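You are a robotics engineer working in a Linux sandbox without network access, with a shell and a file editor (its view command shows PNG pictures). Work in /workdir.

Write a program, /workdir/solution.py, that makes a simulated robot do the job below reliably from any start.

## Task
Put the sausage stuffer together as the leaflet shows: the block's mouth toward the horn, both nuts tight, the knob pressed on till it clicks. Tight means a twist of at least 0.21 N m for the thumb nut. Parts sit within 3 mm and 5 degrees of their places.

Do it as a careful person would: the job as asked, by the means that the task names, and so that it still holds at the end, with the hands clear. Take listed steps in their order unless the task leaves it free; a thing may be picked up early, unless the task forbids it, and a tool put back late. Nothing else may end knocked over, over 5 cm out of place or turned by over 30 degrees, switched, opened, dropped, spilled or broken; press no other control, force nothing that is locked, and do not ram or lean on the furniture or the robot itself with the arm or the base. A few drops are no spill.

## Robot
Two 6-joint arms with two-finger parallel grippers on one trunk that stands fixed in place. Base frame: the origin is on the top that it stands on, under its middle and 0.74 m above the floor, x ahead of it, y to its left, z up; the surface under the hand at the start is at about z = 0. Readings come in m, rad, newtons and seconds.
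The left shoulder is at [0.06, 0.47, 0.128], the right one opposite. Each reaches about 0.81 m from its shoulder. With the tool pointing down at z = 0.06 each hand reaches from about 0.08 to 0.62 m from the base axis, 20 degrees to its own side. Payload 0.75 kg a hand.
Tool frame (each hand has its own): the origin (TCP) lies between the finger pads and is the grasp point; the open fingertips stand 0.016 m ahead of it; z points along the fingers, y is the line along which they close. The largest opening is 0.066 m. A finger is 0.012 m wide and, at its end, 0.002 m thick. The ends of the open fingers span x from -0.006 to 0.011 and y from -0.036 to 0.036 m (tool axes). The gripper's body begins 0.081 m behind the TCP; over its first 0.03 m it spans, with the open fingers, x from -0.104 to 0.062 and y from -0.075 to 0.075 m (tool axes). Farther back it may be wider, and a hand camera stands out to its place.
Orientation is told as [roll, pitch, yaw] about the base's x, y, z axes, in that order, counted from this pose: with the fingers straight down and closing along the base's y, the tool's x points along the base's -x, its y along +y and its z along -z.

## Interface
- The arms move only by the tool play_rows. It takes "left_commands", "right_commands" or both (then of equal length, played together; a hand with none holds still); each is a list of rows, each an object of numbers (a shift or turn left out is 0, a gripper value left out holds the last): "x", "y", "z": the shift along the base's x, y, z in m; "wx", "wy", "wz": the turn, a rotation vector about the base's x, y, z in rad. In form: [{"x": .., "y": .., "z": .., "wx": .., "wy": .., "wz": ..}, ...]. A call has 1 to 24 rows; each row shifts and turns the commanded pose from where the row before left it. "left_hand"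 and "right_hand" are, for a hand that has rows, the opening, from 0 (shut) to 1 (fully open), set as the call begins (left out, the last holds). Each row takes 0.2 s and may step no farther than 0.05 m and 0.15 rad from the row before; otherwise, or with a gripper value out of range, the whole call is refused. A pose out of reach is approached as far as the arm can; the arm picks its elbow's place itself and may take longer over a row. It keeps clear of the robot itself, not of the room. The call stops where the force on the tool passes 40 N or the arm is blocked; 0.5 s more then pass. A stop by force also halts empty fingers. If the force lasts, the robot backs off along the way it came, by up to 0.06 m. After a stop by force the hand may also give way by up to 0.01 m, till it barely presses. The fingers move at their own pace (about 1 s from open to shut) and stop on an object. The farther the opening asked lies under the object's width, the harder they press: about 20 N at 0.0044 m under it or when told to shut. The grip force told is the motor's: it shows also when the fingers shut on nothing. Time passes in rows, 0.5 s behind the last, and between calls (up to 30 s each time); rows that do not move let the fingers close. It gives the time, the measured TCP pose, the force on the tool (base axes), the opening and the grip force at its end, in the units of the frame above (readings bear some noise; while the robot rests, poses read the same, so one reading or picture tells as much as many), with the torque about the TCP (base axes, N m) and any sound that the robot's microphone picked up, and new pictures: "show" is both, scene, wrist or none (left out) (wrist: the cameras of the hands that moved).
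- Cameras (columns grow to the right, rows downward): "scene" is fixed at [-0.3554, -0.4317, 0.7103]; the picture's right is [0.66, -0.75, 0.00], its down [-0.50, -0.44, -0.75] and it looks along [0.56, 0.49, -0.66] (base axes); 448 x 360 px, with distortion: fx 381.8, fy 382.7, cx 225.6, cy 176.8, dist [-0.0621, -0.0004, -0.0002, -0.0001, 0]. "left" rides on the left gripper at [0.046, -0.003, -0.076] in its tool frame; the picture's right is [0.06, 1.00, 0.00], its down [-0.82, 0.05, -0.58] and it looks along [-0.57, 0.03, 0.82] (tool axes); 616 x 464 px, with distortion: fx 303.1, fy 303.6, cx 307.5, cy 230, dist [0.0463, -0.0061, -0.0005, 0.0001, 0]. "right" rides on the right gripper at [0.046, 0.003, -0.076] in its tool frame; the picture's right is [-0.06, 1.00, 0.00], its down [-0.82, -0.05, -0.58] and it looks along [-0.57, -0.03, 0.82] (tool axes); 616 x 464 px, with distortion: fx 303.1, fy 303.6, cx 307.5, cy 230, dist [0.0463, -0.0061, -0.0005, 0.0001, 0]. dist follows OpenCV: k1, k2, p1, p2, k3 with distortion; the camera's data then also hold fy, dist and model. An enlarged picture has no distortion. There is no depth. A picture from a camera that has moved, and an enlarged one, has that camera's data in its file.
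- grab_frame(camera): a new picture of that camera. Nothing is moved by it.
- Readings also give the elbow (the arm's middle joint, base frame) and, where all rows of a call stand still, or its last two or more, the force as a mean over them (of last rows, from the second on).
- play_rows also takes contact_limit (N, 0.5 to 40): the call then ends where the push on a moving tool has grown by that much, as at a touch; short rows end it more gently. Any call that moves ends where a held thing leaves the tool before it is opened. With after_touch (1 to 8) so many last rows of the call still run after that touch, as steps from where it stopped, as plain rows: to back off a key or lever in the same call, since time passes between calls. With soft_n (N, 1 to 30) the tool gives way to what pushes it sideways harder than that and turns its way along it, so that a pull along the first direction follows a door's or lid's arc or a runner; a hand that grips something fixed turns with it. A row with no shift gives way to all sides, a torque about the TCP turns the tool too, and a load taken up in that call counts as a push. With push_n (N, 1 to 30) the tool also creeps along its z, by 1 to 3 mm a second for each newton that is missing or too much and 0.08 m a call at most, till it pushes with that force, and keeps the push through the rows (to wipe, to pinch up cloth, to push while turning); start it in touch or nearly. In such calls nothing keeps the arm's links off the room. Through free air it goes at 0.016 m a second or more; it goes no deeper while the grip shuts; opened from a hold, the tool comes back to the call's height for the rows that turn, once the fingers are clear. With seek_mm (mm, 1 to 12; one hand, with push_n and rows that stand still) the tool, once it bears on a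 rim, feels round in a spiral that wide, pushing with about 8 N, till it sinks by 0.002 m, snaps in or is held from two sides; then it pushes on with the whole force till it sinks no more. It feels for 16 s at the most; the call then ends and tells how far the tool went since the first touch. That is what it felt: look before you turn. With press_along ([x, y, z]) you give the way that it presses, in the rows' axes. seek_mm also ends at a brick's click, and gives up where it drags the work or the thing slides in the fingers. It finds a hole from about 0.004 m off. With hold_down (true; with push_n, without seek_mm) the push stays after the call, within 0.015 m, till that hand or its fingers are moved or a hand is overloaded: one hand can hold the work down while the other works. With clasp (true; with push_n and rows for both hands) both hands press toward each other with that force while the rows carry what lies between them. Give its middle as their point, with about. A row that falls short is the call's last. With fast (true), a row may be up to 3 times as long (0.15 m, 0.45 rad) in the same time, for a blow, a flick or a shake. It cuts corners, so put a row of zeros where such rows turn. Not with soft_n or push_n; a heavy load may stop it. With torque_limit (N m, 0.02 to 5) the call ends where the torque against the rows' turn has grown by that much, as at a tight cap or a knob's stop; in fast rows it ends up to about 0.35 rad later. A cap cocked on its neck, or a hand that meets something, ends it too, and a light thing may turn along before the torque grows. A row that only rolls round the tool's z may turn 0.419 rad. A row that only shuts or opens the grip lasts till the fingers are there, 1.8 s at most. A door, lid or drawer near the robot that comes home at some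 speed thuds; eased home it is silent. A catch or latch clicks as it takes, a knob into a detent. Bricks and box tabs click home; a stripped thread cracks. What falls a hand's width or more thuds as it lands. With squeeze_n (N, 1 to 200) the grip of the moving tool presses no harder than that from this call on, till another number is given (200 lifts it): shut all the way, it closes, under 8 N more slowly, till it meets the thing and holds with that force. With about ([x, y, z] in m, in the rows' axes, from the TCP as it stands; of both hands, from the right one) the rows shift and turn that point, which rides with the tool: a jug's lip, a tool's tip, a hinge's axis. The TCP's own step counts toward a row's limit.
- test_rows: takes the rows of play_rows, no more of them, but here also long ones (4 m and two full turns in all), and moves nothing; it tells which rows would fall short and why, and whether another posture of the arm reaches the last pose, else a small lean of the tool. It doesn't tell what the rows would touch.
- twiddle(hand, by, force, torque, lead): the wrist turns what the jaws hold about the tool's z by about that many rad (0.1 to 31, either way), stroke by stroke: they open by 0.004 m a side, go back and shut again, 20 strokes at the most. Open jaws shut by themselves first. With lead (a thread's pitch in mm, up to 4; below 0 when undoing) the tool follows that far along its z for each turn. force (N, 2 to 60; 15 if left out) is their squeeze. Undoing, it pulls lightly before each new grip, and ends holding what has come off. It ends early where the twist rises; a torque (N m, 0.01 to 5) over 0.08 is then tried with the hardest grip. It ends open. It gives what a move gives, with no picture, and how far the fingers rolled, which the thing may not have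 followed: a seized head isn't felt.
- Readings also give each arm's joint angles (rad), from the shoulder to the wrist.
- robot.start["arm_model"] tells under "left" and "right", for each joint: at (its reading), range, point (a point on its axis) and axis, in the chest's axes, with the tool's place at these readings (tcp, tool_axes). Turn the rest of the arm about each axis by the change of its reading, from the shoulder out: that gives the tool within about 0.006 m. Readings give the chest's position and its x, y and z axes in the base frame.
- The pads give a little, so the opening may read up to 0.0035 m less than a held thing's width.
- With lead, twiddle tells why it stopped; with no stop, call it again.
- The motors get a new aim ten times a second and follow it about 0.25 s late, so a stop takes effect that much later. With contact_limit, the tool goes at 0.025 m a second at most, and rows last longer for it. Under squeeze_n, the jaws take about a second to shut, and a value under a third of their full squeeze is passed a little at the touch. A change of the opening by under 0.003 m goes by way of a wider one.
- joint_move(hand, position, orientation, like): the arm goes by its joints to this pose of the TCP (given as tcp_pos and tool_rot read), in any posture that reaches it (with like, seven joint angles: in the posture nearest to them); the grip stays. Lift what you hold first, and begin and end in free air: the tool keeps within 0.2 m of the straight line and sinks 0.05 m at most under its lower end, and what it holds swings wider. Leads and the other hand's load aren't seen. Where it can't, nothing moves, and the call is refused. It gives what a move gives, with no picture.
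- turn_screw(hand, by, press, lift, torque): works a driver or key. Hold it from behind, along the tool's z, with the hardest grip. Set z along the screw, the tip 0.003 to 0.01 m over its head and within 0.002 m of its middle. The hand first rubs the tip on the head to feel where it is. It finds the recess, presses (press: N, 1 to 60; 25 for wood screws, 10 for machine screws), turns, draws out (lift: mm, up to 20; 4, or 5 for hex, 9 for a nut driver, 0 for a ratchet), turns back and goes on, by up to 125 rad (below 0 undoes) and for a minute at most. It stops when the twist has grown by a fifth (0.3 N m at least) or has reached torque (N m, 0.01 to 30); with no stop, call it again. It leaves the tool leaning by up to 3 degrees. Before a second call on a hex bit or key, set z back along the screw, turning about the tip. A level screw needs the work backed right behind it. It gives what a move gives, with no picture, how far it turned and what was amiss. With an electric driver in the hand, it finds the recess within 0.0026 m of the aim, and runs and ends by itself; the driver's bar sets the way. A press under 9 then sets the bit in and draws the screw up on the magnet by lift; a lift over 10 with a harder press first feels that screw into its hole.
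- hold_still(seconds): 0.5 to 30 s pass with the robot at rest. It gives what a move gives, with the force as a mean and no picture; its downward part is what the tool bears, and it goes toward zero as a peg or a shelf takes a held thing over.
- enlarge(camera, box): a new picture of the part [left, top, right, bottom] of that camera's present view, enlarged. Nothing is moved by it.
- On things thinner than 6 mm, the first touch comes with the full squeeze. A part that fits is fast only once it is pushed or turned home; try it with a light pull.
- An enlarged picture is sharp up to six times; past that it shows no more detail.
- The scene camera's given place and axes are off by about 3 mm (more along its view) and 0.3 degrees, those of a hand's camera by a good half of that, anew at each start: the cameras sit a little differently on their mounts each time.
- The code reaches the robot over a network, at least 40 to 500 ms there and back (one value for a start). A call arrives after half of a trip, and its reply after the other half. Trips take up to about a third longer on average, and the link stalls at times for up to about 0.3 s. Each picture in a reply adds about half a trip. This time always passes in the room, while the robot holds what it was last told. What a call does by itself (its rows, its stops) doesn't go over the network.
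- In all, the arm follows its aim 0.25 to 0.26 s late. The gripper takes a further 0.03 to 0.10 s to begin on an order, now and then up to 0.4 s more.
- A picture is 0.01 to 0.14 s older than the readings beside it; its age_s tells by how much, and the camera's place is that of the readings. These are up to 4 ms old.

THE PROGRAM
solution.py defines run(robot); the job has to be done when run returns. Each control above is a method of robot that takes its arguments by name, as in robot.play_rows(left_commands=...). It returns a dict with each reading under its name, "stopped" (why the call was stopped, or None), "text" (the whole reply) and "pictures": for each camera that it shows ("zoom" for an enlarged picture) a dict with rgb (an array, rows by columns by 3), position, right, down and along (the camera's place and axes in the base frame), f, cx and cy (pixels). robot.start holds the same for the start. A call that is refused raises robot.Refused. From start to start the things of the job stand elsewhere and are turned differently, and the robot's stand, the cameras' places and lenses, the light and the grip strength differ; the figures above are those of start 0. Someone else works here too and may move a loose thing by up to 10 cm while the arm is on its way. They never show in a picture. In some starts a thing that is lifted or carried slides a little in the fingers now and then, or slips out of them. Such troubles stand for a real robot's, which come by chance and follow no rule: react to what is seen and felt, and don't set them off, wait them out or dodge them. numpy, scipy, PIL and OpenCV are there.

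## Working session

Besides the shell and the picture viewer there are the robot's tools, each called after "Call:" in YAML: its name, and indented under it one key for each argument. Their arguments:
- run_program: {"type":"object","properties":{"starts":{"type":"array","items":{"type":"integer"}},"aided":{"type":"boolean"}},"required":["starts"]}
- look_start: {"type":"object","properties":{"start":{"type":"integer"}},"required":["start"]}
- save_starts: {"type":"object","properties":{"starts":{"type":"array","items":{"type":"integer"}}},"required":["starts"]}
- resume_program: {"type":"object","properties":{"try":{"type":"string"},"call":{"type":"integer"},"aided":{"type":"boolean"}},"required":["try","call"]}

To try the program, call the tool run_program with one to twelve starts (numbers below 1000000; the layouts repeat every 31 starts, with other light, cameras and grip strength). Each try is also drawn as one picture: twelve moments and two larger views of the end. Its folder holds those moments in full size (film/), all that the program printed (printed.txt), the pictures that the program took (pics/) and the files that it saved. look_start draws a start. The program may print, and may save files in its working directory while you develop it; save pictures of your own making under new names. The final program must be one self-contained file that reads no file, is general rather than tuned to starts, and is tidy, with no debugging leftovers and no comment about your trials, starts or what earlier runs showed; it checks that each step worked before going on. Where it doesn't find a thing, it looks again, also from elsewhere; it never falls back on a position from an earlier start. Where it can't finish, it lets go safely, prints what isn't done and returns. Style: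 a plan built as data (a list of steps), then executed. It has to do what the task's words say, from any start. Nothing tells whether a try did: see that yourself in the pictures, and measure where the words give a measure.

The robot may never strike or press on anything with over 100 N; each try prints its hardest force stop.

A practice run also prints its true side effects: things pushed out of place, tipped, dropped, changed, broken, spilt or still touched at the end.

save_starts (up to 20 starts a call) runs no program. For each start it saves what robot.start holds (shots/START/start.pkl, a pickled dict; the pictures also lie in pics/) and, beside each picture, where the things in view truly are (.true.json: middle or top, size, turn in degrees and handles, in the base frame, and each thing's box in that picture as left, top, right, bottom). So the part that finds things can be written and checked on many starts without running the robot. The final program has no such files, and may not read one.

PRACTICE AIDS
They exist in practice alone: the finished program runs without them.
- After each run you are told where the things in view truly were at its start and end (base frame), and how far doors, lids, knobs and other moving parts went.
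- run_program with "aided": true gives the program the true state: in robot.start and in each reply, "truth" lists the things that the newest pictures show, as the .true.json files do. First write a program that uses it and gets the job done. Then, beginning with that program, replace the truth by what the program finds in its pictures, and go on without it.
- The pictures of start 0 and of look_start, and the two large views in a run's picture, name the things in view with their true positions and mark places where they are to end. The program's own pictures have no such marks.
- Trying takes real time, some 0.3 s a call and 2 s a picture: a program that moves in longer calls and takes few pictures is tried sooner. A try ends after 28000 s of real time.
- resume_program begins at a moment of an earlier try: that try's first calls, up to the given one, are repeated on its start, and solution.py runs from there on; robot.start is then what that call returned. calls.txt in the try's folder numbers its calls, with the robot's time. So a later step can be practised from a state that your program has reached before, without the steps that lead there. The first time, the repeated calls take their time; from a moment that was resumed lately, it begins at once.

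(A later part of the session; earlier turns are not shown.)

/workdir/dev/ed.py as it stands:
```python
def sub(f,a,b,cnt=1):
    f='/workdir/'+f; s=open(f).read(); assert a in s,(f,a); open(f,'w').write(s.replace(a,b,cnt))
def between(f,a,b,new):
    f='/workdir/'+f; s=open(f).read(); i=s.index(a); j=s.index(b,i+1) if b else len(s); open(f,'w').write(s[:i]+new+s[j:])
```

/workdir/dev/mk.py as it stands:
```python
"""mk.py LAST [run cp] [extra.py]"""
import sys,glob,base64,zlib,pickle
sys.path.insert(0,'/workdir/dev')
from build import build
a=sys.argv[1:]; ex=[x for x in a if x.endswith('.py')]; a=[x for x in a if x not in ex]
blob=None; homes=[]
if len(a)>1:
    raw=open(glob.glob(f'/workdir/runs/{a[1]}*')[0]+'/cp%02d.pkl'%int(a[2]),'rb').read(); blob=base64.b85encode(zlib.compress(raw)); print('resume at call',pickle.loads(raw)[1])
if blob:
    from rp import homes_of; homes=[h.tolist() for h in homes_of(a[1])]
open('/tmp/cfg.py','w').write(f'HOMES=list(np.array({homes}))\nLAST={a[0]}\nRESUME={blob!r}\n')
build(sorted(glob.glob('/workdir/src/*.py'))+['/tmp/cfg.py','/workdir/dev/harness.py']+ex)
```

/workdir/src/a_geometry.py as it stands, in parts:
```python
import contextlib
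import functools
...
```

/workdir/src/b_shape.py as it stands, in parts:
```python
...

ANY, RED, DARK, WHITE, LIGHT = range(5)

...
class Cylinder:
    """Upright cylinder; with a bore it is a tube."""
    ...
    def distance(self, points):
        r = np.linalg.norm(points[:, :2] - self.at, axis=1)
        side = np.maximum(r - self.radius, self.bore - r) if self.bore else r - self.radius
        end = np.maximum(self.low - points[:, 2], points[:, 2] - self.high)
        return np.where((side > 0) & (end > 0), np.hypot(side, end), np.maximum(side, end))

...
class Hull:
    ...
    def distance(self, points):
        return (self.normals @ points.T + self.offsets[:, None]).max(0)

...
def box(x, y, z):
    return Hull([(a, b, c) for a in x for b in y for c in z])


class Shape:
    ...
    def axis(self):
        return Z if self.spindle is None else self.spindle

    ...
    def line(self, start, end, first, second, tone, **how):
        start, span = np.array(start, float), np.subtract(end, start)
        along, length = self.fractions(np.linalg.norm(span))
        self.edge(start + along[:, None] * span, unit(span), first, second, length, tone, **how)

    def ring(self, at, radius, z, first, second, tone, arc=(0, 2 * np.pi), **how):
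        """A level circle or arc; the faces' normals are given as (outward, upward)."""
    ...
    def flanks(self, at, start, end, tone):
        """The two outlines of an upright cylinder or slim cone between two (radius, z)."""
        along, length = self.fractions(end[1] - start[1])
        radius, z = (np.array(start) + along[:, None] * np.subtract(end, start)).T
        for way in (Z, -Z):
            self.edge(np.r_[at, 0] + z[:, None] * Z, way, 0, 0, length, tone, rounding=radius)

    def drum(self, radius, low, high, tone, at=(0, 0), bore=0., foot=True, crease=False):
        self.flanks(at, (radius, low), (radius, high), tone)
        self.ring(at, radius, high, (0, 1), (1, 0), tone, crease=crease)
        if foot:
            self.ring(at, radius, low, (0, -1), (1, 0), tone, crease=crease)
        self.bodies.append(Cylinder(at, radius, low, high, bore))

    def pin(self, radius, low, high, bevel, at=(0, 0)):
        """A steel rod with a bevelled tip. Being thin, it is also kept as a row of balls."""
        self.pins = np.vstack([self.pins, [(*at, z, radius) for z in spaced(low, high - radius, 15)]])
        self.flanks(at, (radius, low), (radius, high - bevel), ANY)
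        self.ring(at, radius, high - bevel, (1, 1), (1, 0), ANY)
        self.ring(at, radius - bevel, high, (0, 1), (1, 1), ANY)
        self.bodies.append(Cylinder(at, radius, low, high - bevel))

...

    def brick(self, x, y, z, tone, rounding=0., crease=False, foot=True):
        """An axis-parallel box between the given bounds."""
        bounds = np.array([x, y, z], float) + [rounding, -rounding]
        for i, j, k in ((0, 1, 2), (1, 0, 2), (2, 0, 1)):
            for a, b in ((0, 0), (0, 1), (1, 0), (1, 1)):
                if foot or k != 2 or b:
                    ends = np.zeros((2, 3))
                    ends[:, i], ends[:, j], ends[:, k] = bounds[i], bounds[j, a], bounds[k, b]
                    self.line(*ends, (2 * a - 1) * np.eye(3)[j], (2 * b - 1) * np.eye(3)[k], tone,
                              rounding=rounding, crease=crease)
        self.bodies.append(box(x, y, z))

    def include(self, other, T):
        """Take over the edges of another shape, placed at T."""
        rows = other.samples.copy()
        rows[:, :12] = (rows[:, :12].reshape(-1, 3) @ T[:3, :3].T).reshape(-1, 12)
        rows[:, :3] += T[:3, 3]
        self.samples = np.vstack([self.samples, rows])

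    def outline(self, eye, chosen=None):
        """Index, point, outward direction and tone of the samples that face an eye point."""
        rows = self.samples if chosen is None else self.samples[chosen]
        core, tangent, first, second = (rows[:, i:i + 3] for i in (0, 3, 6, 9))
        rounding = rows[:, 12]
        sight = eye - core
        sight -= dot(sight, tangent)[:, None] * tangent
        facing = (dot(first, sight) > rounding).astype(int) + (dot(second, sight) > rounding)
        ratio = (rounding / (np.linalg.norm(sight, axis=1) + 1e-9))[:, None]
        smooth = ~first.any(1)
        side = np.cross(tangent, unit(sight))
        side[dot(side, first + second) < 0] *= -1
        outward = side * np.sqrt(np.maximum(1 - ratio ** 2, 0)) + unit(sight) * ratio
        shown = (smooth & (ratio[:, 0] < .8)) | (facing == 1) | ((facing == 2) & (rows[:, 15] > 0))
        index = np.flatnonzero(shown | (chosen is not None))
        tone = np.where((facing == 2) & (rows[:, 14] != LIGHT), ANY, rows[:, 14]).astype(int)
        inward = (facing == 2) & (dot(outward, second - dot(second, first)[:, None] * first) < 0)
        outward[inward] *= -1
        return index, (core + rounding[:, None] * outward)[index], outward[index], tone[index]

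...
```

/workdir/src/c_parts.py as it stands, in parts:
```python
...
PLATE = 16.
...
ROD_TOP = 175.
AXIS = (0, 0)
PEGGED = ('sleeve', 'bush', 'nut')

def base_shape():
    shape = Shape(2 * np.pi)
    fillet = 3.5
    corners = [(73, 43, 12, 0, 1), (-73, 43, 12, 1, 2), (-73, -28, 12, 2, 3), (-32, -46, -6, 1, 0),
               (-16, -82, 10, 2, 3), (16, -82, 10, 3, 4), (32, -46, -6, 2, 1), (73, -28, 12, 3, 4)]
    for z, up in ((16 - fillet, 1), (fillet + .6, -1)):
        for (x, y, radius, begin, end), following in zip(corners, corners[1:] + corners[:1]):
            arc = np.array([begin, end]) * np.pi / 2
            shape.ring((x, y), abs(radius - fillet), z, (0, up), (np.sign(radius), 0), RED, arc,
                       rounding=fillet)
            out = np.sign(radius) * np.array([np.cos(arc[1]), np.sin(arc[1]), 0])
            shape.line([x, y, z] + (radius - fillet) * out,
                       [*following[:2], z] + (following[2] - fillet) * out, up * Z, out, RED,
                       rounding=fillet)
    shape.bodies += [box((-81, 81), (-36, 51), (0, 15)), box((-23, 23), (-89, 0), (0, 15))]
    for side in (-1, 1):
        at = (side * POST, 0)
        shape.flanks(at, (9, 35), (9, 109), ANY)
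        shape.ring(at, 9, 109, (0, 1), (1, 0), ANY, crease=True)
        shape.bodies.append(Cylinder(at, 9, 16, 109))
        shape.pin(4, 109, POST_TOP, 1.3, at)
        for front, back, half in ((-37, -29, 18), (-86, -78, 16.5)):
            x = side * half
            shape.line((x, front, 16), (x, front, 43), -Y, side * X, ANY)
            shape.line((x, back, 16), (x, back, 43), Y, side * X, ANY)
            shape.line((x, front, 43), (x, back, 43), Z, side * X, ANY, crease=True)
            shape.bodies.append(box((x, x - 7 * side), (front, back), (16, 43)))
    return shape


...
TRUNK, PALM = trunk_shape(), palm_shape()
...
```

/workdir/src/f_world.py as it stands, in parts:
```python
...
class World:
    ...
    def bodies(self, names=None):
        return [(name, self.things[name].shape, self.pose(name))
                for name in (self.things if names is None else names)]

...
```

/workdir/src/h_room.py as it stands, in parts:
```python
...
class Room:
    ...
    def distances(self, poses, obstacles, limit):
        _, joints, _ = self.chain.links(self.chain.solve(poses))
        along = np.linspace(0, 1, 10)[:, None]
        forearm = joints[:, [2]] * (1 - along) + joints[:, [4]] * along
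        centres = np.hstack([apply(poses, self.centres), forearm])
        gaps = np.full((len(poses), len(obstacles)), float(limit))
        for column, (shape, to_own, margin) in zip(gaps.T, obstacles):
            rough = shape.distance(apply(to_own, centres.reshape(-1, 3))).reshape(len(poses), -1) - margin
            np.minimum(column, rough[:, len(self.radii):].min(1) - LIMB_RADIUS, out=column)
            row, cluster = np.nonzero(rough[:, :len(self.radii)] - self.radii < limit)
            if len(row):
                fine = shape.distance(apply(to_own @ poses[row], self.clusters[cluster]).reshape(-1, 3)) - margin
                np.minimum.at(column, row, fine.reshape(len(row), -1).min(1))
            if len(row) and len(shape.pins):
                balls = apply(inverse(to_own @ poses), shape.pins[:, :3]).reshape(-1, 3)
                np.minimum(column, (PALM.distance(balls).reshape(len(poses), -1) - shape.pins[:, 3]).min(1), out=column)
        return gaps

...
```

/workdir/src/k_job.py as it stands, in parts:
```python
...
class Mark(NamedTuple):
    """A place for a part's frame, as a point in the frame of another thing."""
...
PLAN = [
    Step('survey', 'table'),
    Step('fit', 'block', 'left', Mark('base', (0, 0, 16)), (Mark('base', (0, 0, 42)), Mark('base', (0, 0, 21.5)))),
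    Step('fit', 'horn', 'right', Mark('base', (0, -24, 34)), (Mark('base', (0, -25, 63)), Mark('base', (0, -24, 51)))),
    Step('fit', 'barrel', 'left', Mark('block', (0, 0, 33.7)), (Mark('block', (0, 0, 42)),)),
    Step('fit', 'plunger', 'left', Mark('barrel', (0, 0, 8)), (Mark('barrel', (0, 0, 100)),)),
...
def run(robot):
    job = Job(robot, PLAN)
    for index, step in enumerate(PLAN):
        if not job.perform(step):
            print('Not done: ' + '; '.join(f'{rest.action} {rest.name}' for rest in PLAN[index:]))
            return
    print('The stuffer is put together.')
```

```bash
cd /workdir && grep -n "\.brick(\|\.drum(.*at=\|\.outline(.*,.*chosen" src/*.py; cd dev && python3 - <<'EOF'
from ed import *
between('src/b_shape.py','    def brick(','    def include(','''    def brick(self, x, y, z, tone, rounding=0.):
        """An axis-parallel box between the given bounds."""
        bounds = np.array([x, y, z], float) + [rounding, -rounding]
        for i, j, k in ((0, 1, 2), (1, 0, 2), (2, 0, 1)):
            for a, b in ((0, 0), (0, 1), (1, 0), (1, 1)):
                ends = np.zeros((2, 3))
                ends[:, i], ends[:, j], ends[:, k] = bounds[i], bounds[j, a], bounds[k, b]
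                self.line(*ends, (2 * a - 1) * np.eye(3)[j], (2 * b - 1) * np.eye(3)[k], tone, rounding=rounding)
        self.bodies.append(box(x, y, z))

''')
between('src/b_shape.py','    def drum(','    def pin(','''    def drum(self, radius, low, high, tone, bore=0., foot=True, crease=False):
        """A cylinder or tube around the z axis."""
        self.flanks(AXIS, (radius, low), (radius, high), tone)
        self.ring(AXIS, radius, high, (0, 1), (1, 0), tone, crease=crease)
        if foot:
            self.ring(AXIS, radius, low, (0, -1), (1, 0), tone, crease=crease)
        self.bodies.append(Cylinder(AXIS, radius, low, high, bore))

''')
sub('src/b_shape.py','at=(0, 0)','at=AXIS',9)
sub('src/c_parts.py','AXIS = (0, 0)\n','')
sub('src/b_shape.py','ANY, RED, DARK','AXIS = (0, 0)\nANY, RED, DARK')
sub('src/b_shape.py','def outline(self, eye, chosen=None):','def outline(self, eye):')
sub('src/b_shape.py','rows = self.samples if chosen is None else self.samples[chosen]','rows = self.samples')
sub('src/b_shape.py','np.flatnonzero(shown | (chosen is not None))','np.flatnonzero(shown)')
sub('src/c_parts.py','((16 - fillet, 1)','((PLATE - fillet, 1)')
sub('src/c_parts.py','Cylinder(at, 9, 16, 109)','Cylinder(at, 9, PLATE, 109)')
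sub('src/c_parts.py','(x, front, 16)','(x, front, PLATE)')
sub('src/c_parts.py','(x, back, 16)','(x, back, PLATE)')
sub('src/c_parts.py','(16, 43)))','(PLATE, 43)))')
sub('src/k_job.py',"Mark('base', (0, 0, 16))","Mark('base', (0, 0, PLATE))")
sub('src/h_room.py','''                np.minimum(column, (PALM.distance(balls).reshape(len(poses), -1) - shape.pins[:, 3]).min(1), out=column)
''','''                fine = PALM.distance(balls).reshape(len(poses), -1) - shape.pins[:, 3]
                np.minimum(column, fine.min(1), out=column)
''')
sub('src/a_geometry.py','import contextlib','''"""Put the sausage stuffer together as its leaflet shows.

The parts are found and measured by matching their outlines to the cameras' pictures, which also
tell how far the soft arms truly are from their readings. PLAN, near the end, lists the steps;
run() does them in turn, checks each one, and tries again where a part has moved or fallen.
"""
import contextlib''')
EOF
cd .. && sed -n 45,90p src/d_picture.py && cat src/e_chain.py && python3 dev/mk.py 15 && awk 'length>120{print FILENAME": "FNR": "length}' src/*.py; cd dev; timeout 200 python3 dry.py 3 | cut -c1-200
```

```text
src/c_parts.py:48:    shape.brick((-23, 23), (-23, 23), (0, 33.7), WHITE, rounding=2)
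src/c_parts.py:113:    shape.brick((-79.8, 79.8), (-16.8, 16.8), (.3, 11.9), RED)
src/c_parts.py:152:    sheet.brick((-210, 210), (0, 2), (0, 305), WHITE)
            else:
                slope = -self.slope @ TONES[tone]
                field = slope * np.abs(slope) / (np.abs(slope) ** 2 + .025 ** 2)
            self.fields[tone] = np.dstack([field.real, field.imag]).astype(np.float32)
        if (tone, blur) not in self.fields:
            parts = cv2.GaussianBlur(self.fields[tone], (0, 0), blur) * np.float32(np.hypot(1, blur / 2))
            self.fields[tone, blur] = parts.view(np.complex64)[..., 0]
        return self.fields[tone, blur]

    def agreement(self, pixels, normals, tones, blur):
        """How well the picture's edges agree with outline samples (last axis), about -1 to 1."""
        col, row = np.moveaxis(np.clip(pixels + .5, 0, self.size - 1).astype(int), -1, 0)
        way = normals[..., 0] - 1j * normals[..., 1]
        score = np.zeros(col.shape, np.float32)
        for tone in np.unique(tones):
            own = tones == tone
            seen = self.field(tone, blur)[row[..., own], col[..., own]]
            score[..., own] = (seen * way[..., own] ** (2 if tone == ANY else 1)).real
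        return np.minimum(score, 1) * self.inside(pixels)

    def edges(self, pixels, normals, tones, reach, count=4):
        """Offsets and strengths of the best edges within reach along each sample's normal."""
        half = int(np.ceil(reach.max())) + 3
        steps = np.arange(-half, half + 1)
        line = pixels[:, None] + steps[:, None] * normals[:, None]
        across = (normals[:, ::-1] * [1, -1])[:, None]
        profile = np.mean([self.colours(line + s * across) for s in (-1.5, -.5, .5, 1.5)], axis=0)
        slope = -gaussian_filter1d(profile, .9, axis=1, order=1)
        level = gaussian_filter1d(profile, 1.5, axis=1) + self.floor
        mix = TONES[tones][:, None] / level

        def response(shift):
            """Edge response next to each place, judged by the colours at that place."""
            near = np.roll(slope, -shift, axis=1)
            plain = np.linalg.norm(near / level, axis=2) * .6
            return np.where(tones[:, None] == ANY, plain, np.maximum(dot(near, mix), .15 * plain))

        before, here, after = response(-1), response(0), response(1)
        peak = (here > before) & (here >= after) & (np.abs(steps) <= reach[:, None] + .5)
        strength = np.where(peak, here ** 2 / (here ** 2 + .035 ** 2), 0)
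        offset = steps + np.clip(.5 * (after - before) / (2 * here - before - after + 1e-9), -1, 1)
        rank = strength * np.exp(-.5 * (steps / reach[:, None]) ** 2)
        best = np.argsort(-rank, axis=1)[:, :count]
        return np.take_along_axis(offset, best, 1), np.take_along_axis(strength, best, 1)
from a_geometry import *
# ---------------------------------------------------------------------------------------------
# Arm kinematics
# ---------------------------------------------------------------------------------------------

DOWN = np.diag([-1., 1, -1, 1])
JOINTS = [0, 1, 3, 4, 5, 6]


def read_pose(reading, hand):
    turn = Rotation.from_euler('xyz', reading[hand + '_tool_rot']).as_rotvec()
    return pose(1000 * np.array(reading[hand + '_tcp_pos']), turn) @ DOWN


class Chain:
    """The six joints of one arm. With all of them at zero it points straight up."""

    def __init__(self, start, hand):
        model = start['arm_model'][hand]
        chest = 1000 * np.array(start['chest position'])
        angles = np.array(model['at'])[JOINTS]
        _, self.shoulder, elbow, _, wrist, _ = 1000 * np.array(model['point'])[JOINTS] + chest
        self.limits = np.array(model['range'])[JOINTS]
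        self.side = np.sign(model['axis'][0][2])
        self.axes = [self.side * Z, Y, Y, self.side * Z, Y, self.side * Z]
        upper = (elbow - self.shoulder) @ (turned(self.axes[0], angles[0]) @ turned(Y, angles[1]))[:3, :3]
        self.crank = np.arctan2(upper[0], upper[2])
        self.upper, self.fore = norm(upper), norm(wrist - elbow)
        self.hand = norm(1000 * np.array(model['tcp']) + chest - wrist)
        self.offsets = [self.shoulder, 0 * Z, upper * [1, 0, 1], 0 * Z, self.fore * Z, 0 * Z]

    def links(self, q):
        """Tool pose, and each joint's point and axis, at the joint angles q."""
        T, points, axes = np.eye(4), [], []
        for offset, axis, angle in zip(self.offsets, self.axes, np.moveaxis(q, -1, 0)):
            T = T @ pose(offset, np.multiply.outer(angle, axis))
            points.append(T[..., :3, 3])
            axes.append(T[..., :3, :3] @ axis)
        return T @ pose(self.hand * Z), np.stack(points, -2), np.stack(axes, -2)

    def forward(self, q):
        return self.links(q)[0]

    def twists(self, q):
        """The base-frame twist (a column) of each joint."""
        _, points, axes = self.links(q)
        return np.hstack([np.cross(points, axes), axes]).T

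    def solve(self, T):
        """Joint angles for the tool pose T with the elbow up; out of reach the arm is straight."""
        wrist = T[..., :3, 3] - self.hand * T[..., :3, 2] - self.shoulder
        waist = bearing(wrist)
        bend = np.arccos(np.clip((dot(wrist, wrist) - self.upper ** 2 - self.fore ** 2)
                                 / (2 * self.upper * self.fore), -1, 1))
        rise = (np.arctan2(norm(wrist[..., :2]), wrist[..., 2])
                - np.arctan2(self.fore * np.sin(bend), self.upper + self.fore * np.cos(bend)))
        R = turned(Y, -rise - bend) @ turned(Z, -waist) @ T
        return np.stack([self.side * waist, rise - self.crank, bend + self.crank,
                         self.side * bearing(R[..., :, 2]), np.arccos(np.clip(R[..., 2, 2], -1, 1)),
                         self.side * np.arctan2(R[..., 2, 1], -R[..., 2, 0])], -1)

    def margin(self, q):
        """How far, in rad, the joints stay from their ends and from a straight elbow or wrist."""
        low = np.maximum(self.limits[:, 0], [-np.pi, -np.pi, self.crank + .25, -np.pi, .25, -np.pi])
        return np.minimum(q - low, self.limits[:, 1] - q).min(-1)
2455 lines
src/h_room.py: 196: 121
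START 3 [217.1  30.2   0. ] -102 14
    blo l35/0=7 hor r0/0=3 bar l0/0=0 plu l-5/0=0 lid l0/0=7 sle r-5/0=1 sle r-30/3=12 bar r-15/0=5 bus r-15/0=33 nut r0/0=4 nut r-25/0=9 kno r-15/0=1 
```

Call:
run_program:
  starts: [62,63,96,128,163,195,227,259,292,324,356,390]

```text
start 62: the program ran to its end; ended at 899 s after 659 calls; force stops 0; side effects: none; picture: runs/027_start62/film.png
truly, at the start (base frame, m): stuffer base middle [0.195, 0.035, 0.1], turned -104.0 degrees; outlet block middle [0.075, 0.215, 0.031], turned 0.0 degrees; stuffing horn middle [0.071, -0.249, 0.027], turned 7.0 degrees; stuffer barrel middle [0.202, 0.325, 0.06], turned -90.0 degrees; plunger middle [0.202, 0.215, 0.098], turned -90.0 degrees; barrel lid middle [0.08, 0.325, 0.023], turned -90.0 degrees; spacer sleeve middle [0.238, -0.158, 0.04], turned -83.0 degrees; spacer sleeve middle [0.246, -0.223, 0.04], turned -83.0 degrees; cross bar middle [0.127, -0.248, 0.024], turned -83.0 degrees; guide bush middle [0.255, -0.292, 0.021], turned -83.0 degrees; thumb nut middle [0.178, -0.166, 0.019], turned 97.0 degrees; thumb nut middle [0.186, -0.23, 0.019], turned 97.0 degrees; palm knob middle [0.192, -0.3, 0.031], turned 97.0 degrees; sausage stuffer leaflet middle [0.414, 0.072, 0.133], turned -91.0 degrees; fittings board middle [0.163, -0.244, 0.014], turned -83.0 degrees; blue dish cloth middle [0.331, -0.522, 0.019], its own corners [[0.221, -0.568, 0.006], [0.315, -0.485, 0.001], [0.454, -0.451, 0.001], [0.329, -0.577, 0.001]], 34% lying open
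truly, at the end (base frame, m): stuffer base middle [0.196, 0.035, 0.1], turned -104.0 degrees; outlet block middle [0.214, 0.03, 0.037], turned -104.0 degrees; stuffing horn middle [0.15, 0.048, 0.035], turned -104.0 degrees; stuffer barrel middle [0.215, 0.03, 0.1], turned -103.0 degrees; plunger middle [0.215, 0.03, 0.146], turned -103.0 degrees; barrel lid middle [0.215, 0.03, 0.157], turned -76.0 degrees; spacer sleeve middle [0.23, 0.093, 0.14], turned -109.0 degrees; spacer sleeve middle [0.197, -0.031, 0.14], turned -65.0 degrees; cross bar middle [0.215, 0.03, 0.177], turned -104.0 degrees; guide bush middle [0.216, 0.03, 0.184], turned -58.0 degrees; thumb nut middle [0.23, 0.092, 0.192], turned 44.0 degrees; thumb nut middle [0.198, -0.032, 0.192], turned 73.0 degrees; palm knob middle [0.215, 0.03, 0.239], turned 114.0 degrees; sausage stuffer leaflet middle [0.414, 0.072, 0.133], turned -91.0 degrees; fittings board middle [0.163, -0.244, 0.014], turned -83.0 degrees; barrel board middle [0.14, 0.27, 0.005], turned -90.0 degrees

start 63: the program ran to its end; ended at 1056 s after 665 calls; force stops 0; side effects: none; picture: runs/027_start63/film.png
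truly, at the start (base frame, m): stuffer base middle [0.185, 0.016, 0.1], turned -70.0 degrees; outlet block middle [0.075, 0.215, 0.031], turned 0.0 degrees; stuffing horn middle [0.064, -0.224, 0.027], turned -3.0 degrees; stuffer barrel middle [0.202, 0.325, 0.06], turned -90.0 degrees; plunger middle [0.202, 0.215, 0.098], turned -90.0 degrees; barrel lid middle [0.08, 0.325, 0.023], turned -90.0 degrees; spacer sleeve middle [0.245, -0.165, 0.04], turned -93.0 degrees; spacer sleeve middle [0.241, -0.23, 0.04], turned -93.0 degrees; cross bar middle [0.12, -0.234, 0.024], turned -93.0 degrees; guide bush middle [0.238, -0.3, 0.021], turned -93.0 degrees; thumb nut middle [0.185, -0.162, 0.019], turned 87.0 degrees; thumb nut middle [0.181, -0.227, 0.019], turned 87.0 degrees; palm knob middle [0.175, -0.297, 0.031], turned 87.0 degrees; sausage stuffer leaflet middle [0.422, 0.002, 0.133], turned -97.0 degrees; fittings board middle [0.156, -0.236, 0.014], turned -93.0 degrees; barrel board middle [0.14, 0.27, 0.005], turned -90.0 degrees
truly, at the end (base frame, m): stuffer base middle [0.185, 0.016, 0.1], turned -70.0 degrees; outlet block middle [0.203, 0.023, 0.037], turned -70.0 degrees; stuffing horn middle [0.14, 0.001, 0.035], turned -70.0 degrees; stuffer barrel middle [0.203, 0.024, 0.1], turned -113.0 degrees; plunger middle [0.204, 0.024, 0.146], turned -100.0 degrees; barrel lid middle [0.203, 0.024, 0.157], turned -85.0 degrees; spacer sleeve middle [0.18, 0.083, 0.14], turned -95.0 degrees; spacer sleeve middle [0.224, -0.037, 0.14], turned -73.0 degrees; cross bar middle [0.203, 0.024, 0.177], turned -70.0 degrees; guide bush middle [0.203, 0.024, 0.184], turned -14.0 degrees; thumb nut middle [0.224, -0.038, 0.192], turned 83.0 degrees; thumb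 nut middle [0.181, 0.083, 0.192], turned 10.0 degrees; palm knob middle [0.204, 0.024, 0.239], turned 107.0 degrees; sausage stuffer leaflet middle [0.422, 0.002, 0.133], turned -97.0 degrees; fittings board middle [0.155, -0.237, 0.014], turned -93.0 degrees; barrel board middle [0.14, 0.27, 0.005], turned -90.0 degrees

start 96: the program ran to its end; ended at 1029 s after 715 calls; force stops 0; side effects: none; picture: runs/027_start96/film.png
truly, at the start (base frame, m): stuffer base middle [0.199, 0.034, 0.1], turned -102.0 degrees; outlet block middle [0.075, 0.215, 0.031], turned 0.0 degrees; stuffing horn middle [0.061, -0.196, 0.027], turned -11.0 degrees; stuffer barrel middle [0.202, 0.325, 0.06], turned -90.0 degrees; plunger middle [0.202, 0.215, 0.098], turned -90.0 degrees; barrel lid middle [0.08, 0.325, 0.023], turned -90.0 degrees; spacer sleeve middle [0.248, -0.162, 0.04], turned -101.0 degrees; spacer sleeve middle [0.236, -0.226, 0.04], turned -101.0 degrees; cross bar middle [0.115, -0.213, 0.024], turned -101.0 degrees; guide bush middle [0.222, -0.295, 0.021], turned -101.0 degrees; thumb nut middle [0.189, -0.151, 0.019], turned 79.0 degrees; thumb nut middle [0.177, -0.215, 0.019], turned 79.0 degrees; palm knob middle [0.161, -0.283, 0.031], turned 79.0 degrees; sausage stuffer leaflet middle [0.423, -0.036, 0.133], turned -88.0 degrees; blue dish cloth middle [0.331, -0.522, 0.019], its own corners [[0.221, -0.568, 0.006], [0.315, -0.485, 0.001], [0.454, -0.451, 0.001], [0.329, -0.577, 0.001]], 34% lying open; fittings board middle [0.15, -0.22, 0.014], turned -101.0 degrees
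truly, at the end (base frame, m): stuffer base middle [0.199, 0.033, 0.1], turned -102.0 degrees; outlet block middle [0.217, 0.029, 0.037], turned -102.0 degrees; stuffing horn middle [0.153, 0.044, 0.035], turned -102.0 degrees; stuffer barrel middle [0.218, 0.029, 0.1], turned -61.0 degrees; plunger middle [0.219, 0.03, 0.146], turned -102.0 degrees; barrel lid middle [0.219, 0.03, 0.157], turned 63.0 degrees; spacer sleeve middle [0.231, 0.092, 0.14], turned -58.0 degrees; spacer sleeve middle [0.204, -0.034, 0.14], turned -83.0 degrees; cross bar middle [0.218, 0.03, 0.177], turned -102.0 degrees; guide bush middle [0.218, 0.029, 0.184], turned -39.0 degrees; thumb nut middle [0.231, 0.092, 0.192], turned 72.0 degrees; thumb nut middle [0.203, -0.033, 0.192], turned 59.0 degrees; palm knob middle [0.219, 0.03, 0.239], turned 97.0 degrees; sausage stuffer leaflet middle [0.423, -0.036, 0.133], turned -88.0 degrees; fittings board middle [0.151, -0.221, 0.014], turned -101.0 degrees; barrel board middle [0.14, 0.27, 0.005], turned -90.0 degrees

start 128: the program ran to its end; ended at 970 s after 699 calls; force stops 0; side effects: none; picture: runs/027_start128/film.png
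truly, at the start (base frame, m): stuffer base middle [0.171, 0.001, 0.1], turned -87.0 degrees; outlet block middle [0.075, 0.215, 0.031], turned 0.0 degrees; stuffing horn middle [0.071, -0.233, 0.027], turned 2.0 degrees; stuffer barrel middle [0.202, 0.325, 0.06], turned -90.0 degrees; plunger middle [0.202, 0.215, 0.098], turned -90.0 degrees; barrel lid middle [0.08, 0.325, 0.023], turned -90.0 degrees; spacer sleeve middle [0.245, -0.157, 0.04], turned -88.0 degrees; spacer sleeve middle [0.248, -0.222, 0.04], turned -88.0 degrees; cross bar middle [0.127, -0.237, 0.024], turned -88.0 degrees; guide bush middle [0.251, -0.292, 0.021], turned -88.0 degrees; thumb nut middle [0.185, -0.159, 0.019], turned 92.0 degrees; thumb nut middle [0.188, -0.224, 0.019], turned 92.0 degrees; palm knob middle [0.188, -0.294, 0.031], turned 92.0 degrees; sausage stuffer leaflet middle [0.42, -0.005, 0.133], turned -85.0 degrees; barrel board middle [0.14, 0.27, 0.005], turned -90.0 degrees; fittings board middle [0.163, -0.235, 0.014], turned -88.0 degrees
truly, at the end (base frame, m): stuffer base middle [0.171, 0.001, 0.1], turned -87.0 degrees; outlet block middle [0.19, 0.002, 0.037], turned -88.0 degrees; stuffing horn middle [0.123, 0.0, 0.035], turned -87.0 degrees; stuffer barrel middle [0.19, 0.003, 0.1], turned -117.0 degrees; plunger middle [0.19, 0.004, 0.146], turned -102.0 degrees; barrel lid middle [0.19, 0.003, 0.157], turned 168.0 degrees; spacer sleeve middle [0.187, 0.066, 0.14], turned 110.0 degrees; spacer sleeve middle [0.193, -0.061, 0.14], turned -68.0 degrees; cross bar middle [0.19, 0.003, 0.177], turned -87.0 degrees; guide bush middle [0.191, 0.004, 0.184], turned -43.0 degrees; thumb nut middle [0.187, 0.066, 0.192], turned 88.0 degrees; thumb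 nut middle [0.192, -0.062, 0.192], turned 28.0 degrees; palm knob middle [0.19, 0.004, 0.239], turned 110.0 degrees; sausage stuffer leaflet middle [0.42, -0.005, 0.133], turned -85.0 degrees; fittings board middle [0.163, -0.235, 0.014], turned -88.0 degrees; barrel board middle [0.14, 0.27, 0.005], turned -90.0 degrees

start 163: the program ran to its end; ended at 129 s after 56 calls; force stops 0; side effects: none; picture: runs/027_start163/film.png
truly, at the start (base frame, m): stuffer base middle [0.162, 0.017, 0.1], turned -97.0 degrees; outlet block middle [0.075, 0.215, 0.031], turned 0.0 degrees; stuffing horn middle [0.057, -0.231, 0.027], turned -1.0 degrees; stuffer barrel middle [0.202, 0.325, 0.06], turned -90.0 degrees; plunger middle [0.202, 0.215, 0.098], turned -90.0 degrees; barrel lid middle [0.08, 0.325, 0.023], turned -90.0 degrees; spacer sleeve middle [0.236, -0.165, 0.04], turned -91.0 degrees; spacer sleeve middle [0.234, -0.23, 0.04], turned -91.0 degrees; cross bar middle [0.113, -0.238, 0.024], turned -91.0 degrees; guide bush middle [0.233, -0.3, 0.021], turned -91.0 degrees; thumb nut middle [0.176, -0.164, 0.019], turned 89.0 degrees; thumb nut middle [0.174, -0.229, 0.019], turned 89.0 degrees; palm knob middle [0.17, -0.299, 0.031], turned 89.0 degrees; sausage stuffer leaflet middle [0.4, 0.126, 0.133], turned -93.0 degrees; fittings board middle [0.149, -0.239, 0.014], turned -91.0 degrees; blue dish cloth middle [0.331, -0.522, 0.019], its own corners [[0.221, -0.568, 0.006], [0.315, -0.485, 0.001], [0.454, -0.451, 0.001], [0.329, -0.576, 0.001]], 34% lying open
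truly, at the end (base frame, m): stuffer base middle [0.162, 0.017, 0.1], turned -97.0 degrees; outlet block middle [0.075, 0.215, 0.031], turned 0.0 degrees; stuffing horn middle [0.057, -0.231, 0.027], turned -1.0 degrees; stuffer barrel middle [0.202, 0.325, 0.06], turned -90.0 degrees; plunger middle [0.202, 0.215, 0.098], turned -90.0 degrees; barrel lid middle [0.08, 0.325, 0.023], turned -90.0 degrees; spacer sleeve middle [0.236, -0.165, 0.04], turned -91.0 degrees; spacer sleeve middle [0.234, -0.23, 0.04], turned -91.0 degrees; cross bar middle [0.113, -0.238, 0.024], turned -91.0 degrees; guide bush middle [0.233, -0.3, 0.021], turned -91.0 degrees; thumb nut middle [0.176, -0.164, 0.019], turned 89.0 degrees; thumb nut middle [0.174, -0.229, 0.019], turned 89.0 degrees; palm knob middle [0.17, -0.299, 0.031], turned 89.0 degrees; barrel board middle [0.14, 0.27, 0.005], turned -90.0 degrees; fittings board middle [0.149, -0.239, 0.014], turned -91.0 degrees; sausage stuffer leaflet middle [0.4, 0.126, 0.133], turned -93.0 degrees

start 195: the program ran to its end; ended at 1185 s after 702 calls; force stops 0; side effects: none; picture: runs/027_start195/film.png
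truly, at the start (base frame, m): stuffer base middle [0.174, 0.026, 0.1], turned -112.0 degrees; outlet block middle [0.075, 0.215, 0.031], turned 0.0 degrees; stuffing horn middle [0.063, -0.231, 0.027], turned 2.0 degrees; stuffer barrel middle [0.202, 0.325, 0.06], turned -90.0 degrees; plunger middle [0.202, 0.215, 0.098], turned -90.0 degrees; barrel lid middle [0.08, 0.325, 0.023], turned -90.0 degrees; spacer sleeve middle [0.237, -0.156, 0.04], turned -88.0 degrees; spacer sleeve middle [0.239, -0.221, 0.04], turned -88.0 degrees; cross bar middle [0.119, -0.235, 0.024], turned -88.0 degrees; guide bush middle [0.242, -0.291, 0.021], turned -88.0 degrees; thumb nut middle [0.177, -0.158, 0.019], turned 92.0 degrees; thumb nut middle [0.179, -0.223, 0.019], turned 92.0 degrees; palm knob middle [0.179, -0.293, 0.031], turned 92.0 degrees; sausage stuffer leaflet middle [0.408, -0.058, 0.133], turned -91.0 degrees; blue dish cloth middle [0.331, -0.522, 0.019], its own corners [[0.221, -0.568, 0.006], [0.315, -0.485, 0.001], [0.454, -0.451, 0.001], [0.329, -0.576, 0.001]], 34% lying open; barrel board middle [0.14, 0.27, 0.005], turned -90.0 degrees
truly, at the end (base frame, m): stuffer base middle [0.174, 0.026, 0.1], turned -112.0 degrees; outlet block middle [0.191, 0.018, 0.037], turned -112.0 degrees; stuffing horn middle [0.129, 0.044, 0.035], turned -112.0 degrees; stuffer barrel middle [0.191, 0.018, 0.1], turned -110.0 degrees; plunger middle [0.191, 0.019, 0.146], turned -98.0 degrees; barrel lid middle [0.191, 0.019, 0.157], turned -83.0 degrees; spacer sleeve middle [0.215, 0.078, 0.14], turned -71.0 degrees; spacer sleeve middle [0.166, -0.04, 0.14], turned -67.0 degrees; cross bar middle [0.192, 0.019, 0.177], turned -112.0 degrees; guide bush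 middle [0.191, 0.018, 0.184], turned -67.0 degrees; thumb nut middle [0.215, 0.078, 0.192], turned 20.0 degrees; thumb nut middle [0.166, -0.041, 0.192], turned 60.0 degrees; palm knob middle [0.191, 0.019, 0.239], turned 101.0 degrees; sausage stuffer leaflet middle [0.408, -0.058, 0.133], turned -91.0 degrees; fittings board middle [0.155, -0.235, 0.014], turned -88.0 degrees; barrel board middle [0.14, 0.27, 0.005], turned -90.0 degrees

start 227: the program ran to its end; ended at 949 s after 654 calls; force stops 0; side effects: none; picture: runs/027_start227/film.png
truly, at the start (base frame, m): stuffer base middle [0.191, 0.004, 0.1], turned -72.0 degrees; outlet block middle [0.075, 0.215, 0.031], turned 0.0 degrees; stuffing horn middle [0.063, -0.228, 0.027], turned 2.0 degrees; stuffer barrel middle [0.202, 0.325, 0.06], turned -90.0 degrees; plunger middle [0.202, 0.215, 0.098], turned -90.0 degrees; barrel lid middle [0.08, 0.325, 0.023], turned -90.0 degrees; spacer sleeve middle [0.238, -0.154, 0.04], turned -88.0 degrees; spacer sleeve middle [0.24, -0.219, 0.04], turned -88.0 degrees; cross bar middle [0.119, -0.233, 0.024], turned -88.0 degrees; guide bush middle [0.242, -0.289, 0.021], turned -88.0 degrees; thumb nut middle [0.178, -0.156, 0.019], turned 92.0 degrees; thumb nut middle [0.18, -0.221, 0.019], turned 92.0 degrees; palm knob middle [0.179, -0.291, 0.031], turned 92.0 degrees; sausage stuffer leaflet middle [0.409, 0.002, 0.133], turned -88.0 degrees; fittings board middle [0.155, -0.232, 0.014], turned -88.0 degrees; barrel board middle [0.14, 0.27, 0.005], turned -90.0 degrees
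truly, at the end (base frame, m): stuffer base middle [0.191, 0.004, 0.1], turned -72.0 degrees; outlet block middle [0.208, 0.01, 0.037], turned -71.0 degrees; stuffing horn middle [0.145, -0.011, 0.035], turned -72.0 degrees; stuffer barrel middle [0.208, 0.009, 0.1], turned -98.0 degrees; plunger middle [0.208, 0.01, 0.146], turned -102.0 degrees; barrel lid middle [0.208, 0.01, 0.157], turned 33.0 degrees; spacer sleeve middle [0.188, 0.07, 0.14], turned -174.0 degrees; spacer sleeve middle [0.228, -0.052, 0.14], turned -70.0 degrees; cross bar middle [0.208, 0.01, 0.177], turned -72.0 degrees; guide bush middle [0.208, 0.01, 0.184], turned -14.0 degrees; thumb nut middle [0.189, 0.07, 0.192], turned 72.0 degrees; thumb nut middle [0.228, -0.051, 0.192], turned 70.0 degrees; palm knob middle [0.208, 0.01, 0.239], turned 87.0 degrees; sausage stuffer leaflet middle [0.409, 0.002, 0.133], turned -88.0 degrees; fittings board middle [0.155, -0.232, 0.014], turned -88.0 degrees; barrel board middle [0.14, 0.27, 0.005], turned -90.0 degrees

start 259: the program ran to its end; ended at 1040 s after 668 calls; force stops 0; side effects: none; picture: runs/027_start259/film.png
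truly, at the start (base frame, m): stuffer base middle [0.203, 0.007, 0.1], turned -83.0 degrees; outlet block middle [0.075, 0.215, 0.031], turned 0.0 degrees; stuffing horn middle [0.054, -0.226, 0.027], turned -2.0 degrees; stuffer barrel middle [0.202, 0.325, 0.06], turned -90.0 degrees; plunger middle [0.202, 0.215, 0.098], turned -90.0 degrees; barrel lid middle [0.08, 0.325, 0.023], turned -90.0 degrees; spacer sleeve middle [0.234, -0.164, 0.04], turned -92.0 degrees; spacer sleeve middle [0.231, -0.229, 0.04], turned -92.0 degrees; cross bar middle [0.11, -0.234, 0.024], turned -92.0 degrees; guide bush middle [0.228, -0.299, 0.021], turned -92.0 degrees; thumb nut middle [0.174, -0.162, 0.019], turned 88.0 degrees; thumb nut middle [0.171, -0.227, 0.019], turned 88.0 degrees; palm knob middle [0.166, -0.297, 0.031], turned 88.0 degrees; sausage stuffer leaflet middle [0.414, 0.039, 0.133], turned -90.0 degrees; blue dish cloth middle [0.331, -0.522, 0.019], its own corners [[0.221, -0.568, 0.006], [0.315, -0.485, 0.001], [0.454, -0.451, 0.001], [0.329, -0.576, 0.001]], 34% lying open; barrel board middle [0.14, 0.27, 0.005], turned -90.0 degrees
truly, at the end (base frame, m): stuffer base middle [0.203, 0.006, 0.1], turned -84.0 degrees; outlet block middle [0.221, 0.008, 0.037], turned -84.0 degrees; stuffing horn middle [0.155, 0.002, 0.035], turned -84.0 degrees; stuffer barrel middle [0.221, 0.007, 0.1], turned -130.0 degrees; plunger middle [0.221, 0.008, 0.146], turned -99.0 degrees; barrel lid middle [0.221, 0.007, 0.157], turned 51.0 degrees; spacer sleeve middle [0.215, 0.072, 0.14], turned 124.0 degrees; spacer sleeve middle [0.228, -0.056, 0.14], turned -86.0 degrees; cross bar middle [0.221, 0.008, 0.177], turned -84.0 degrees; guide bush middle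 [0.221, 0.007, 0.184], turned -28.0 degrees; thumb nut middle [0.215, 0.072, 0.192], turned 73.0 degrees; thumb nut middle [0.228, -0.056, 0.192], turned 70.0 degrees; palm knob middle [0.221, 0.008, 0.239], turned 94.0 degrees; sausage stuffer leaflet middle [0.414, 0.039, 0.133], turned -90.0 degrees; fittings board middle [0.145, -0.237, 0.014], turned -92.0 degrees; barrel board middle [0.14, 0.27, 0.005], turned -90.0 degrees

start 292: the program ran to its end; ended at 1165 s after 666 calls; force stops 0; side effects: none; picture: runs/027_start292/film.png
truly, at the start (base frame, m): stuffer base middle [0.195, 0.0, 0.1], turned -99.0 degrees; outlet block middle [0.076, 0.203, 0.031], turned 0.0 degrees; stuffing horn middle [0.05, -0.215, 0.027], turned -6.0 degrees; stuffer barrel middle [0.203, 0.313, 0.06], turned -90.0 degrees; plunger middle [0.203, 0.203, 0.098], turned -90.0 degrees; barrel lid middle [0.081, 0.313, 0.023], turned -90.0 degrees; spacer sleeve middle [0.233, -0.165, 0.04], turned -96.0 degrees; spacer sleeve middle [0.226, -0.23, 0.04], turned -96.0 degrees; cross bar middle [0.105, -0.227, 0.024], turned -96.0 degrees; guide bush middle [0.219, -0.3, 0.021], turned -96.0 degrees; thumb nut middle [0.173, -0.159, 0.019], turned 84.0 degrees; thumb nut middle [0.167, -0.224, 0.019], turned 84.0 degrees; palm knob middle [0.156, -0.293, 0.031], turned 84.0 degrees; sausage stuffer leaflet middle [0.421, 0.03, 0.133], turned -86.0 degrees; blue dish cloth middle [0.331, -0.522, 0.019], its own corners [[0.221, -0.568, 0.006], [0.315, -0.485, 0.001], [0.454, -0.451, 0.001], [0.329, -0.576, 0.001]], 34% lying open; barrel board middle [0.141, 0.258, 0.005], turned -90.0 degrees
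truly, at the end (base frame, m): stuffer base middle [0.195, 0.0, 0.1], turned -99.0 degrees; outlet block middle [0.213, -0.003, 0.037], turned -99.0 degrees; stuffing horn middle [0.147, 0.008, 0.035], turned -99.0 degrees; stuffer barrel middle [0.214, -0.003, 0.1], turned -115.0 degrees; plunger middle [0.213, -0.002, 0.146], turned -99.0 degrees; barrel lid middle [0.213, -0.002, 0.157], turned -69.0 degrees; spacer sleeve middle [0.224, 0.06, 0.14], turned -87.0 degrees; spacer sleeve middle [0.203, -0.065, 0.14], turned -75.0 degrees; cross bar middle [0.213, -0.002, 0.177], turned -99.0 degrees; guide bush middle [0.213, -0.002, 0.184], turned -55.0 degrees; thumb nut middle [0.223, 0.061, 0.192], turned 22.0 degrees; thumb nut middle [0.203, -0.066, 0.192], turned 9.0 degrees; palm knob middle [0.213, -0.002, 0.239], turned 90.0 degrees; sausage stuffer leaflet middle [0.421, 0.03, 0.133], turned -86.0 degrees; fittings board middle [0.141, -0.232, 0.014], turned -96.0 degrees; barrel board middle [0.141, 0.258, 0.005], turned -90.0 degrees

start 324: the program ran to its end; ended at 920 s after 680 calls; force stops 0; side effects: none; picture: runs/027_start324/film.png
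truly, at the start (base frame, m): stuffer base middle [0.186, 0.014, 0.1], turned -98.0 degrees; outlet block middle [0.075, 0.215, 0.031], turned 0.0 degrees; stuffing horn middle [0.08, -0.228, 0.027], turned -1.0 degrees; stuffer barrel middle [0.202, 0.325, 0.06], turned -90.0 degrees; plunger middle [0.202, 0.215, 0.098], turned -90.0 degrees; barrel lid middle [0.08, 0.325, 0.023], turned -90.0 degrees; spacer sleeve middle [0.259, -0.163, 0.04], turned -91.0 degrees; spacer sleeve middle [0.257, -0.228, 0.04], turned -91.0 degrees; cross bar middle [0.136, -0.236, 0.024], turned -91.0 degrees; guide bush middle [0.256, -0.298, 0.021], turned -91.0 degrees; thumb nut middle [0.199, -0.162, 0.019], turned 89.0 degrees; thumb nut middle [0.197, -0.227, 0.019], turned 89.0 degrees; palm knob middle [0.193, -0.297, 0.031], turned 89.0 degrees; sausage stuffer leaflet middle [0.409, 0.031, 0.133], turned -89.0 degrees; fittings board middle [0.172, -0.236, 0.014], turned -91.0 degrees; blue dish cloth middle [0.331, -0.522, 0.019], its own corners [[0.221, -0.568, 0.006], [0.315, -0.485, 0.001], [0.454, -0.451, 0.001], [0.329, -0.576, 0.001]], 34% lying open
truly, at the end (base frame, m): stuffer base middle [0.187, 0.014, 0.1], turned -98.0 degrees; outlet block middle [0.205, 0.011, 0.037], turned -98.0 degrees; stuffing horn middle [0.139, 0.022, 0.035], turned -98.0 degrees; stuffer barrel middle [0.205, 0.01, 0.1], turned -113.0 degrees; plunger middle [0.206, 0.011, 0.146], turned -98.0 degrees; barrel lid middle [0.206, 0.011, 0.157], turned 157.0 degrees; spacer sleeve middle [0.214, 0.075, 0.14], turned -77.0 degrees; spacer sleeve middle [0.196, -0.053, 0.14], turned -69.0 degrees; cross bar middle [0.205, 0.011, 0.177], turned -99.0 degrees; guide bush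 middle [0.206, 0.01, 0.184], turned -42.0 degrees; thumb nut middle [0.214, 0.075, 0.192], turned 14.0 degrees; thumb nut middle [0.196, -0.052, 0.192], turned 14.0 degrees; palm knob middle [0.206, 0.011, 0.239], turned 110.0 degrees; fittings board middle [0.172, -0.236, 0.014], turned -91.0 degrees; sausage stuffer leaflet middle [0.409, 0.031, 0.133], turned -89.0 degrees; barrel board middle [0.14, 0.27, 0.005], turned -90.0 degrees

start 356: the program ran to its end; ended at 946 s after 717 calls; force stops 0; side effects: none; picture: runs/027_start356/film.png
truly, at the start (base frame, m): stuffer base middle [0.179, 0.018, 0.1], turned -126.0 degrees; outlet block middle [0.075, 0.215, 0.031], turned 0.0 degrees; stuffing horn middle [0.048, -0.223, 0.027], turned 0.0 degrees; stuffer barrel middle [0.202, 0.325, 0.06], turned -90.0 degrees; plunger middle [0.202, 0.215, 0.098], turned -90.0 degrees; barrel lid middle [0.08, 0.325, 0.023], turned -90.0 degrees; spacer sleeve middle [0.225, -0.155, 0.04], turned -90.0 degrees; spacer sleeve middle [0.225, -0.22, 0.04], turned -90.0 degrees; cross bar middle [0.104, -0.23, 0.024], turned -90.0 degrees; guide bush middle [0.225, -0.29, 0.021], turned -90.0 degrees; thumb nut middle [0.165, -0.155, 0.019], turned 90.0 degrees; thumb nut middle [0.165, -0.22, 0.019], turned 90.0 degrees; palm knob middle [0.162, -0.29, 0.031], turned 90.0 degrees; sausage stuffer leaflet middle [0.421, 0.057, 0.133], turned -89.0 degrees; fittings board middle [0.14, -0.23, 0.014], turned -90.0 degrees; barrel board middle [0.14, 0.27, 0.005], turned -90.0 degrees
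truly, at the end (base frame, m): stuffer base middle [0.181, 0.018, 0.1], turned -126.0 degrees; outlet block middle [0.196, 0.007, 0.037], turned -126.0 degrees; stuffing horn middle [0.142, 0.048, 0.035], turned -126.0 degrees; stuffer barrel middle [0.197, 0.007, 0.1], turned -108.0 degrees; plunger middle [0.197, 0.007, 0.146], turned -112.0 degrees; barrel lid middle [0.197, 0.007, 0.157], turned 159.0 degrees; spacer sleeve middle [0.234, 0.059, 0.14], turned 87.0 degrees; spacer sleeve middle [0.158, -0.044, 0.14], turned -66.0 degrees; cross bar middle [0.197, 0.008, 0.177], turned -127.0 degrees; guide bush middle [0.197, 0.007, 0.184], turned -67.0 degrees; thumb nut middle [0.158, -0.044, 0.192], turned -50.0 degrees; thumb nut middle [0.234, 0.059, 0.192], turned 16.0 degrees; palm knob middle [0.197, 0.007, 0.239], turned 98.0 degrees; fittings board middle [0.14, -0.23, 0.014], turned -90.0 degrees; sausage stuffer leaflet middle [0.421, 0.057, 0.133], turned -89.0 degrees; barrel board middle [0.14, 0.27, 0.005], turned -90.0 degrees

start 390: the program ran to its end; ended at 949 s after 655 calls; force stops 0; side effects: none; picture: runs/027_start390/film.png
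truly, at the start (base frame, m): stuffer base middle [0.193, 0.016, 0.1], turned -72.0 degrees; outlet block middle [0.075, 0.215, 0.031], turned 0.0 degrees; stuffing horn middle [0.053, -0.24, 0.027], turned 4.0 degrees; stuffer barrel middle [0.202, 0.325, 0.06], turned -90.0 degrees; plunger middle [0.202, 0.215, 0.098], turned -90.0 degrees; barrel lid middle [0.08, 0.325, 0.023], turned -90.0 degrees; spacer sleeve middle [0.224, -0.158, 0.04], turned -86.0 degrees; spacer sleeve middle [0.229, -0.223, 0.04], turned -86.0 degrees; cross bar middle [0.109, -0.242, 0.024], turned -86.0 degrees; guide bush middle [0.234, -0.292, 0.021], turned -86.0 degrees; thumb nut middle [0.164, -0.162, 0.019], turned 94.0 degrees; thumb nut middle [0.169, -0.227, 0.019], turned 94.0 degrees; palm knob middle [0.171, -0.297, 0.031], turned 94.0 degrees; sausage stuffer leaflet middle [0.417, -0.104, 0.133], turned -88.0 degrees; fittings board middle [0.145, -0.239, 0.014], turned -86.0 degrees; blue dish cloth middle [0.331, -0.522, 0.019], its own corners [[0.221, -0.568, 0.006], [0.315, -0.485, 0.001], [0.454, -0.451, 0.001], [0.329, -0.577, 0.001]], 34% lying open
truly, at the end (base frame, m): stuffer base middle [0.193, 0.016, 0.1], turned -72.0 degrees; outlet block middle [0.211, 0.022, 0.037], turned -72.0 degrees; stuffing horn middle [0.148, 0.002, 0.035], turned -72.0 degrees; stuffer barrel middle [0.211, 0.022, 0.1], turned -116.0 degrees; plunger middle [0.211, 0.021, 0.146], turned -102.0 degrees; barrel lid middle [0.212, 0.022, 0.157], turned -87.0 degrees; spacer sleeve middle [0.191, 0.082, 0.14], turned 89.0 degrees; spacer sleeve middle [0.231, -0.038, 0.14], turned -64.0 degrees; cross bar middle [0.211, 0.022, 0.177], turned -72.0 degrees; guide bush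 middle [0.212, 0.022, 0.184], turned -27.0 degrees; thumb nut middle [0.191, 0.083, 0.192], turned 32.0 degrees; thumb nut middle [0.23, -0.039, 0.192], turned 75.0 degrees; palm knob middle [0.211, 0.022, 0.239], turned 112.0 degrees; sausage stuffer leaflet middle [0.417, -0.104, 0.133], turned -88.0 degrees; fittings board middle [0.145, -0.24, 0.014], turned -86.0 degrees; barrel board middle [0.14, 0.27, 0.005], turned -90.0 degrees
```

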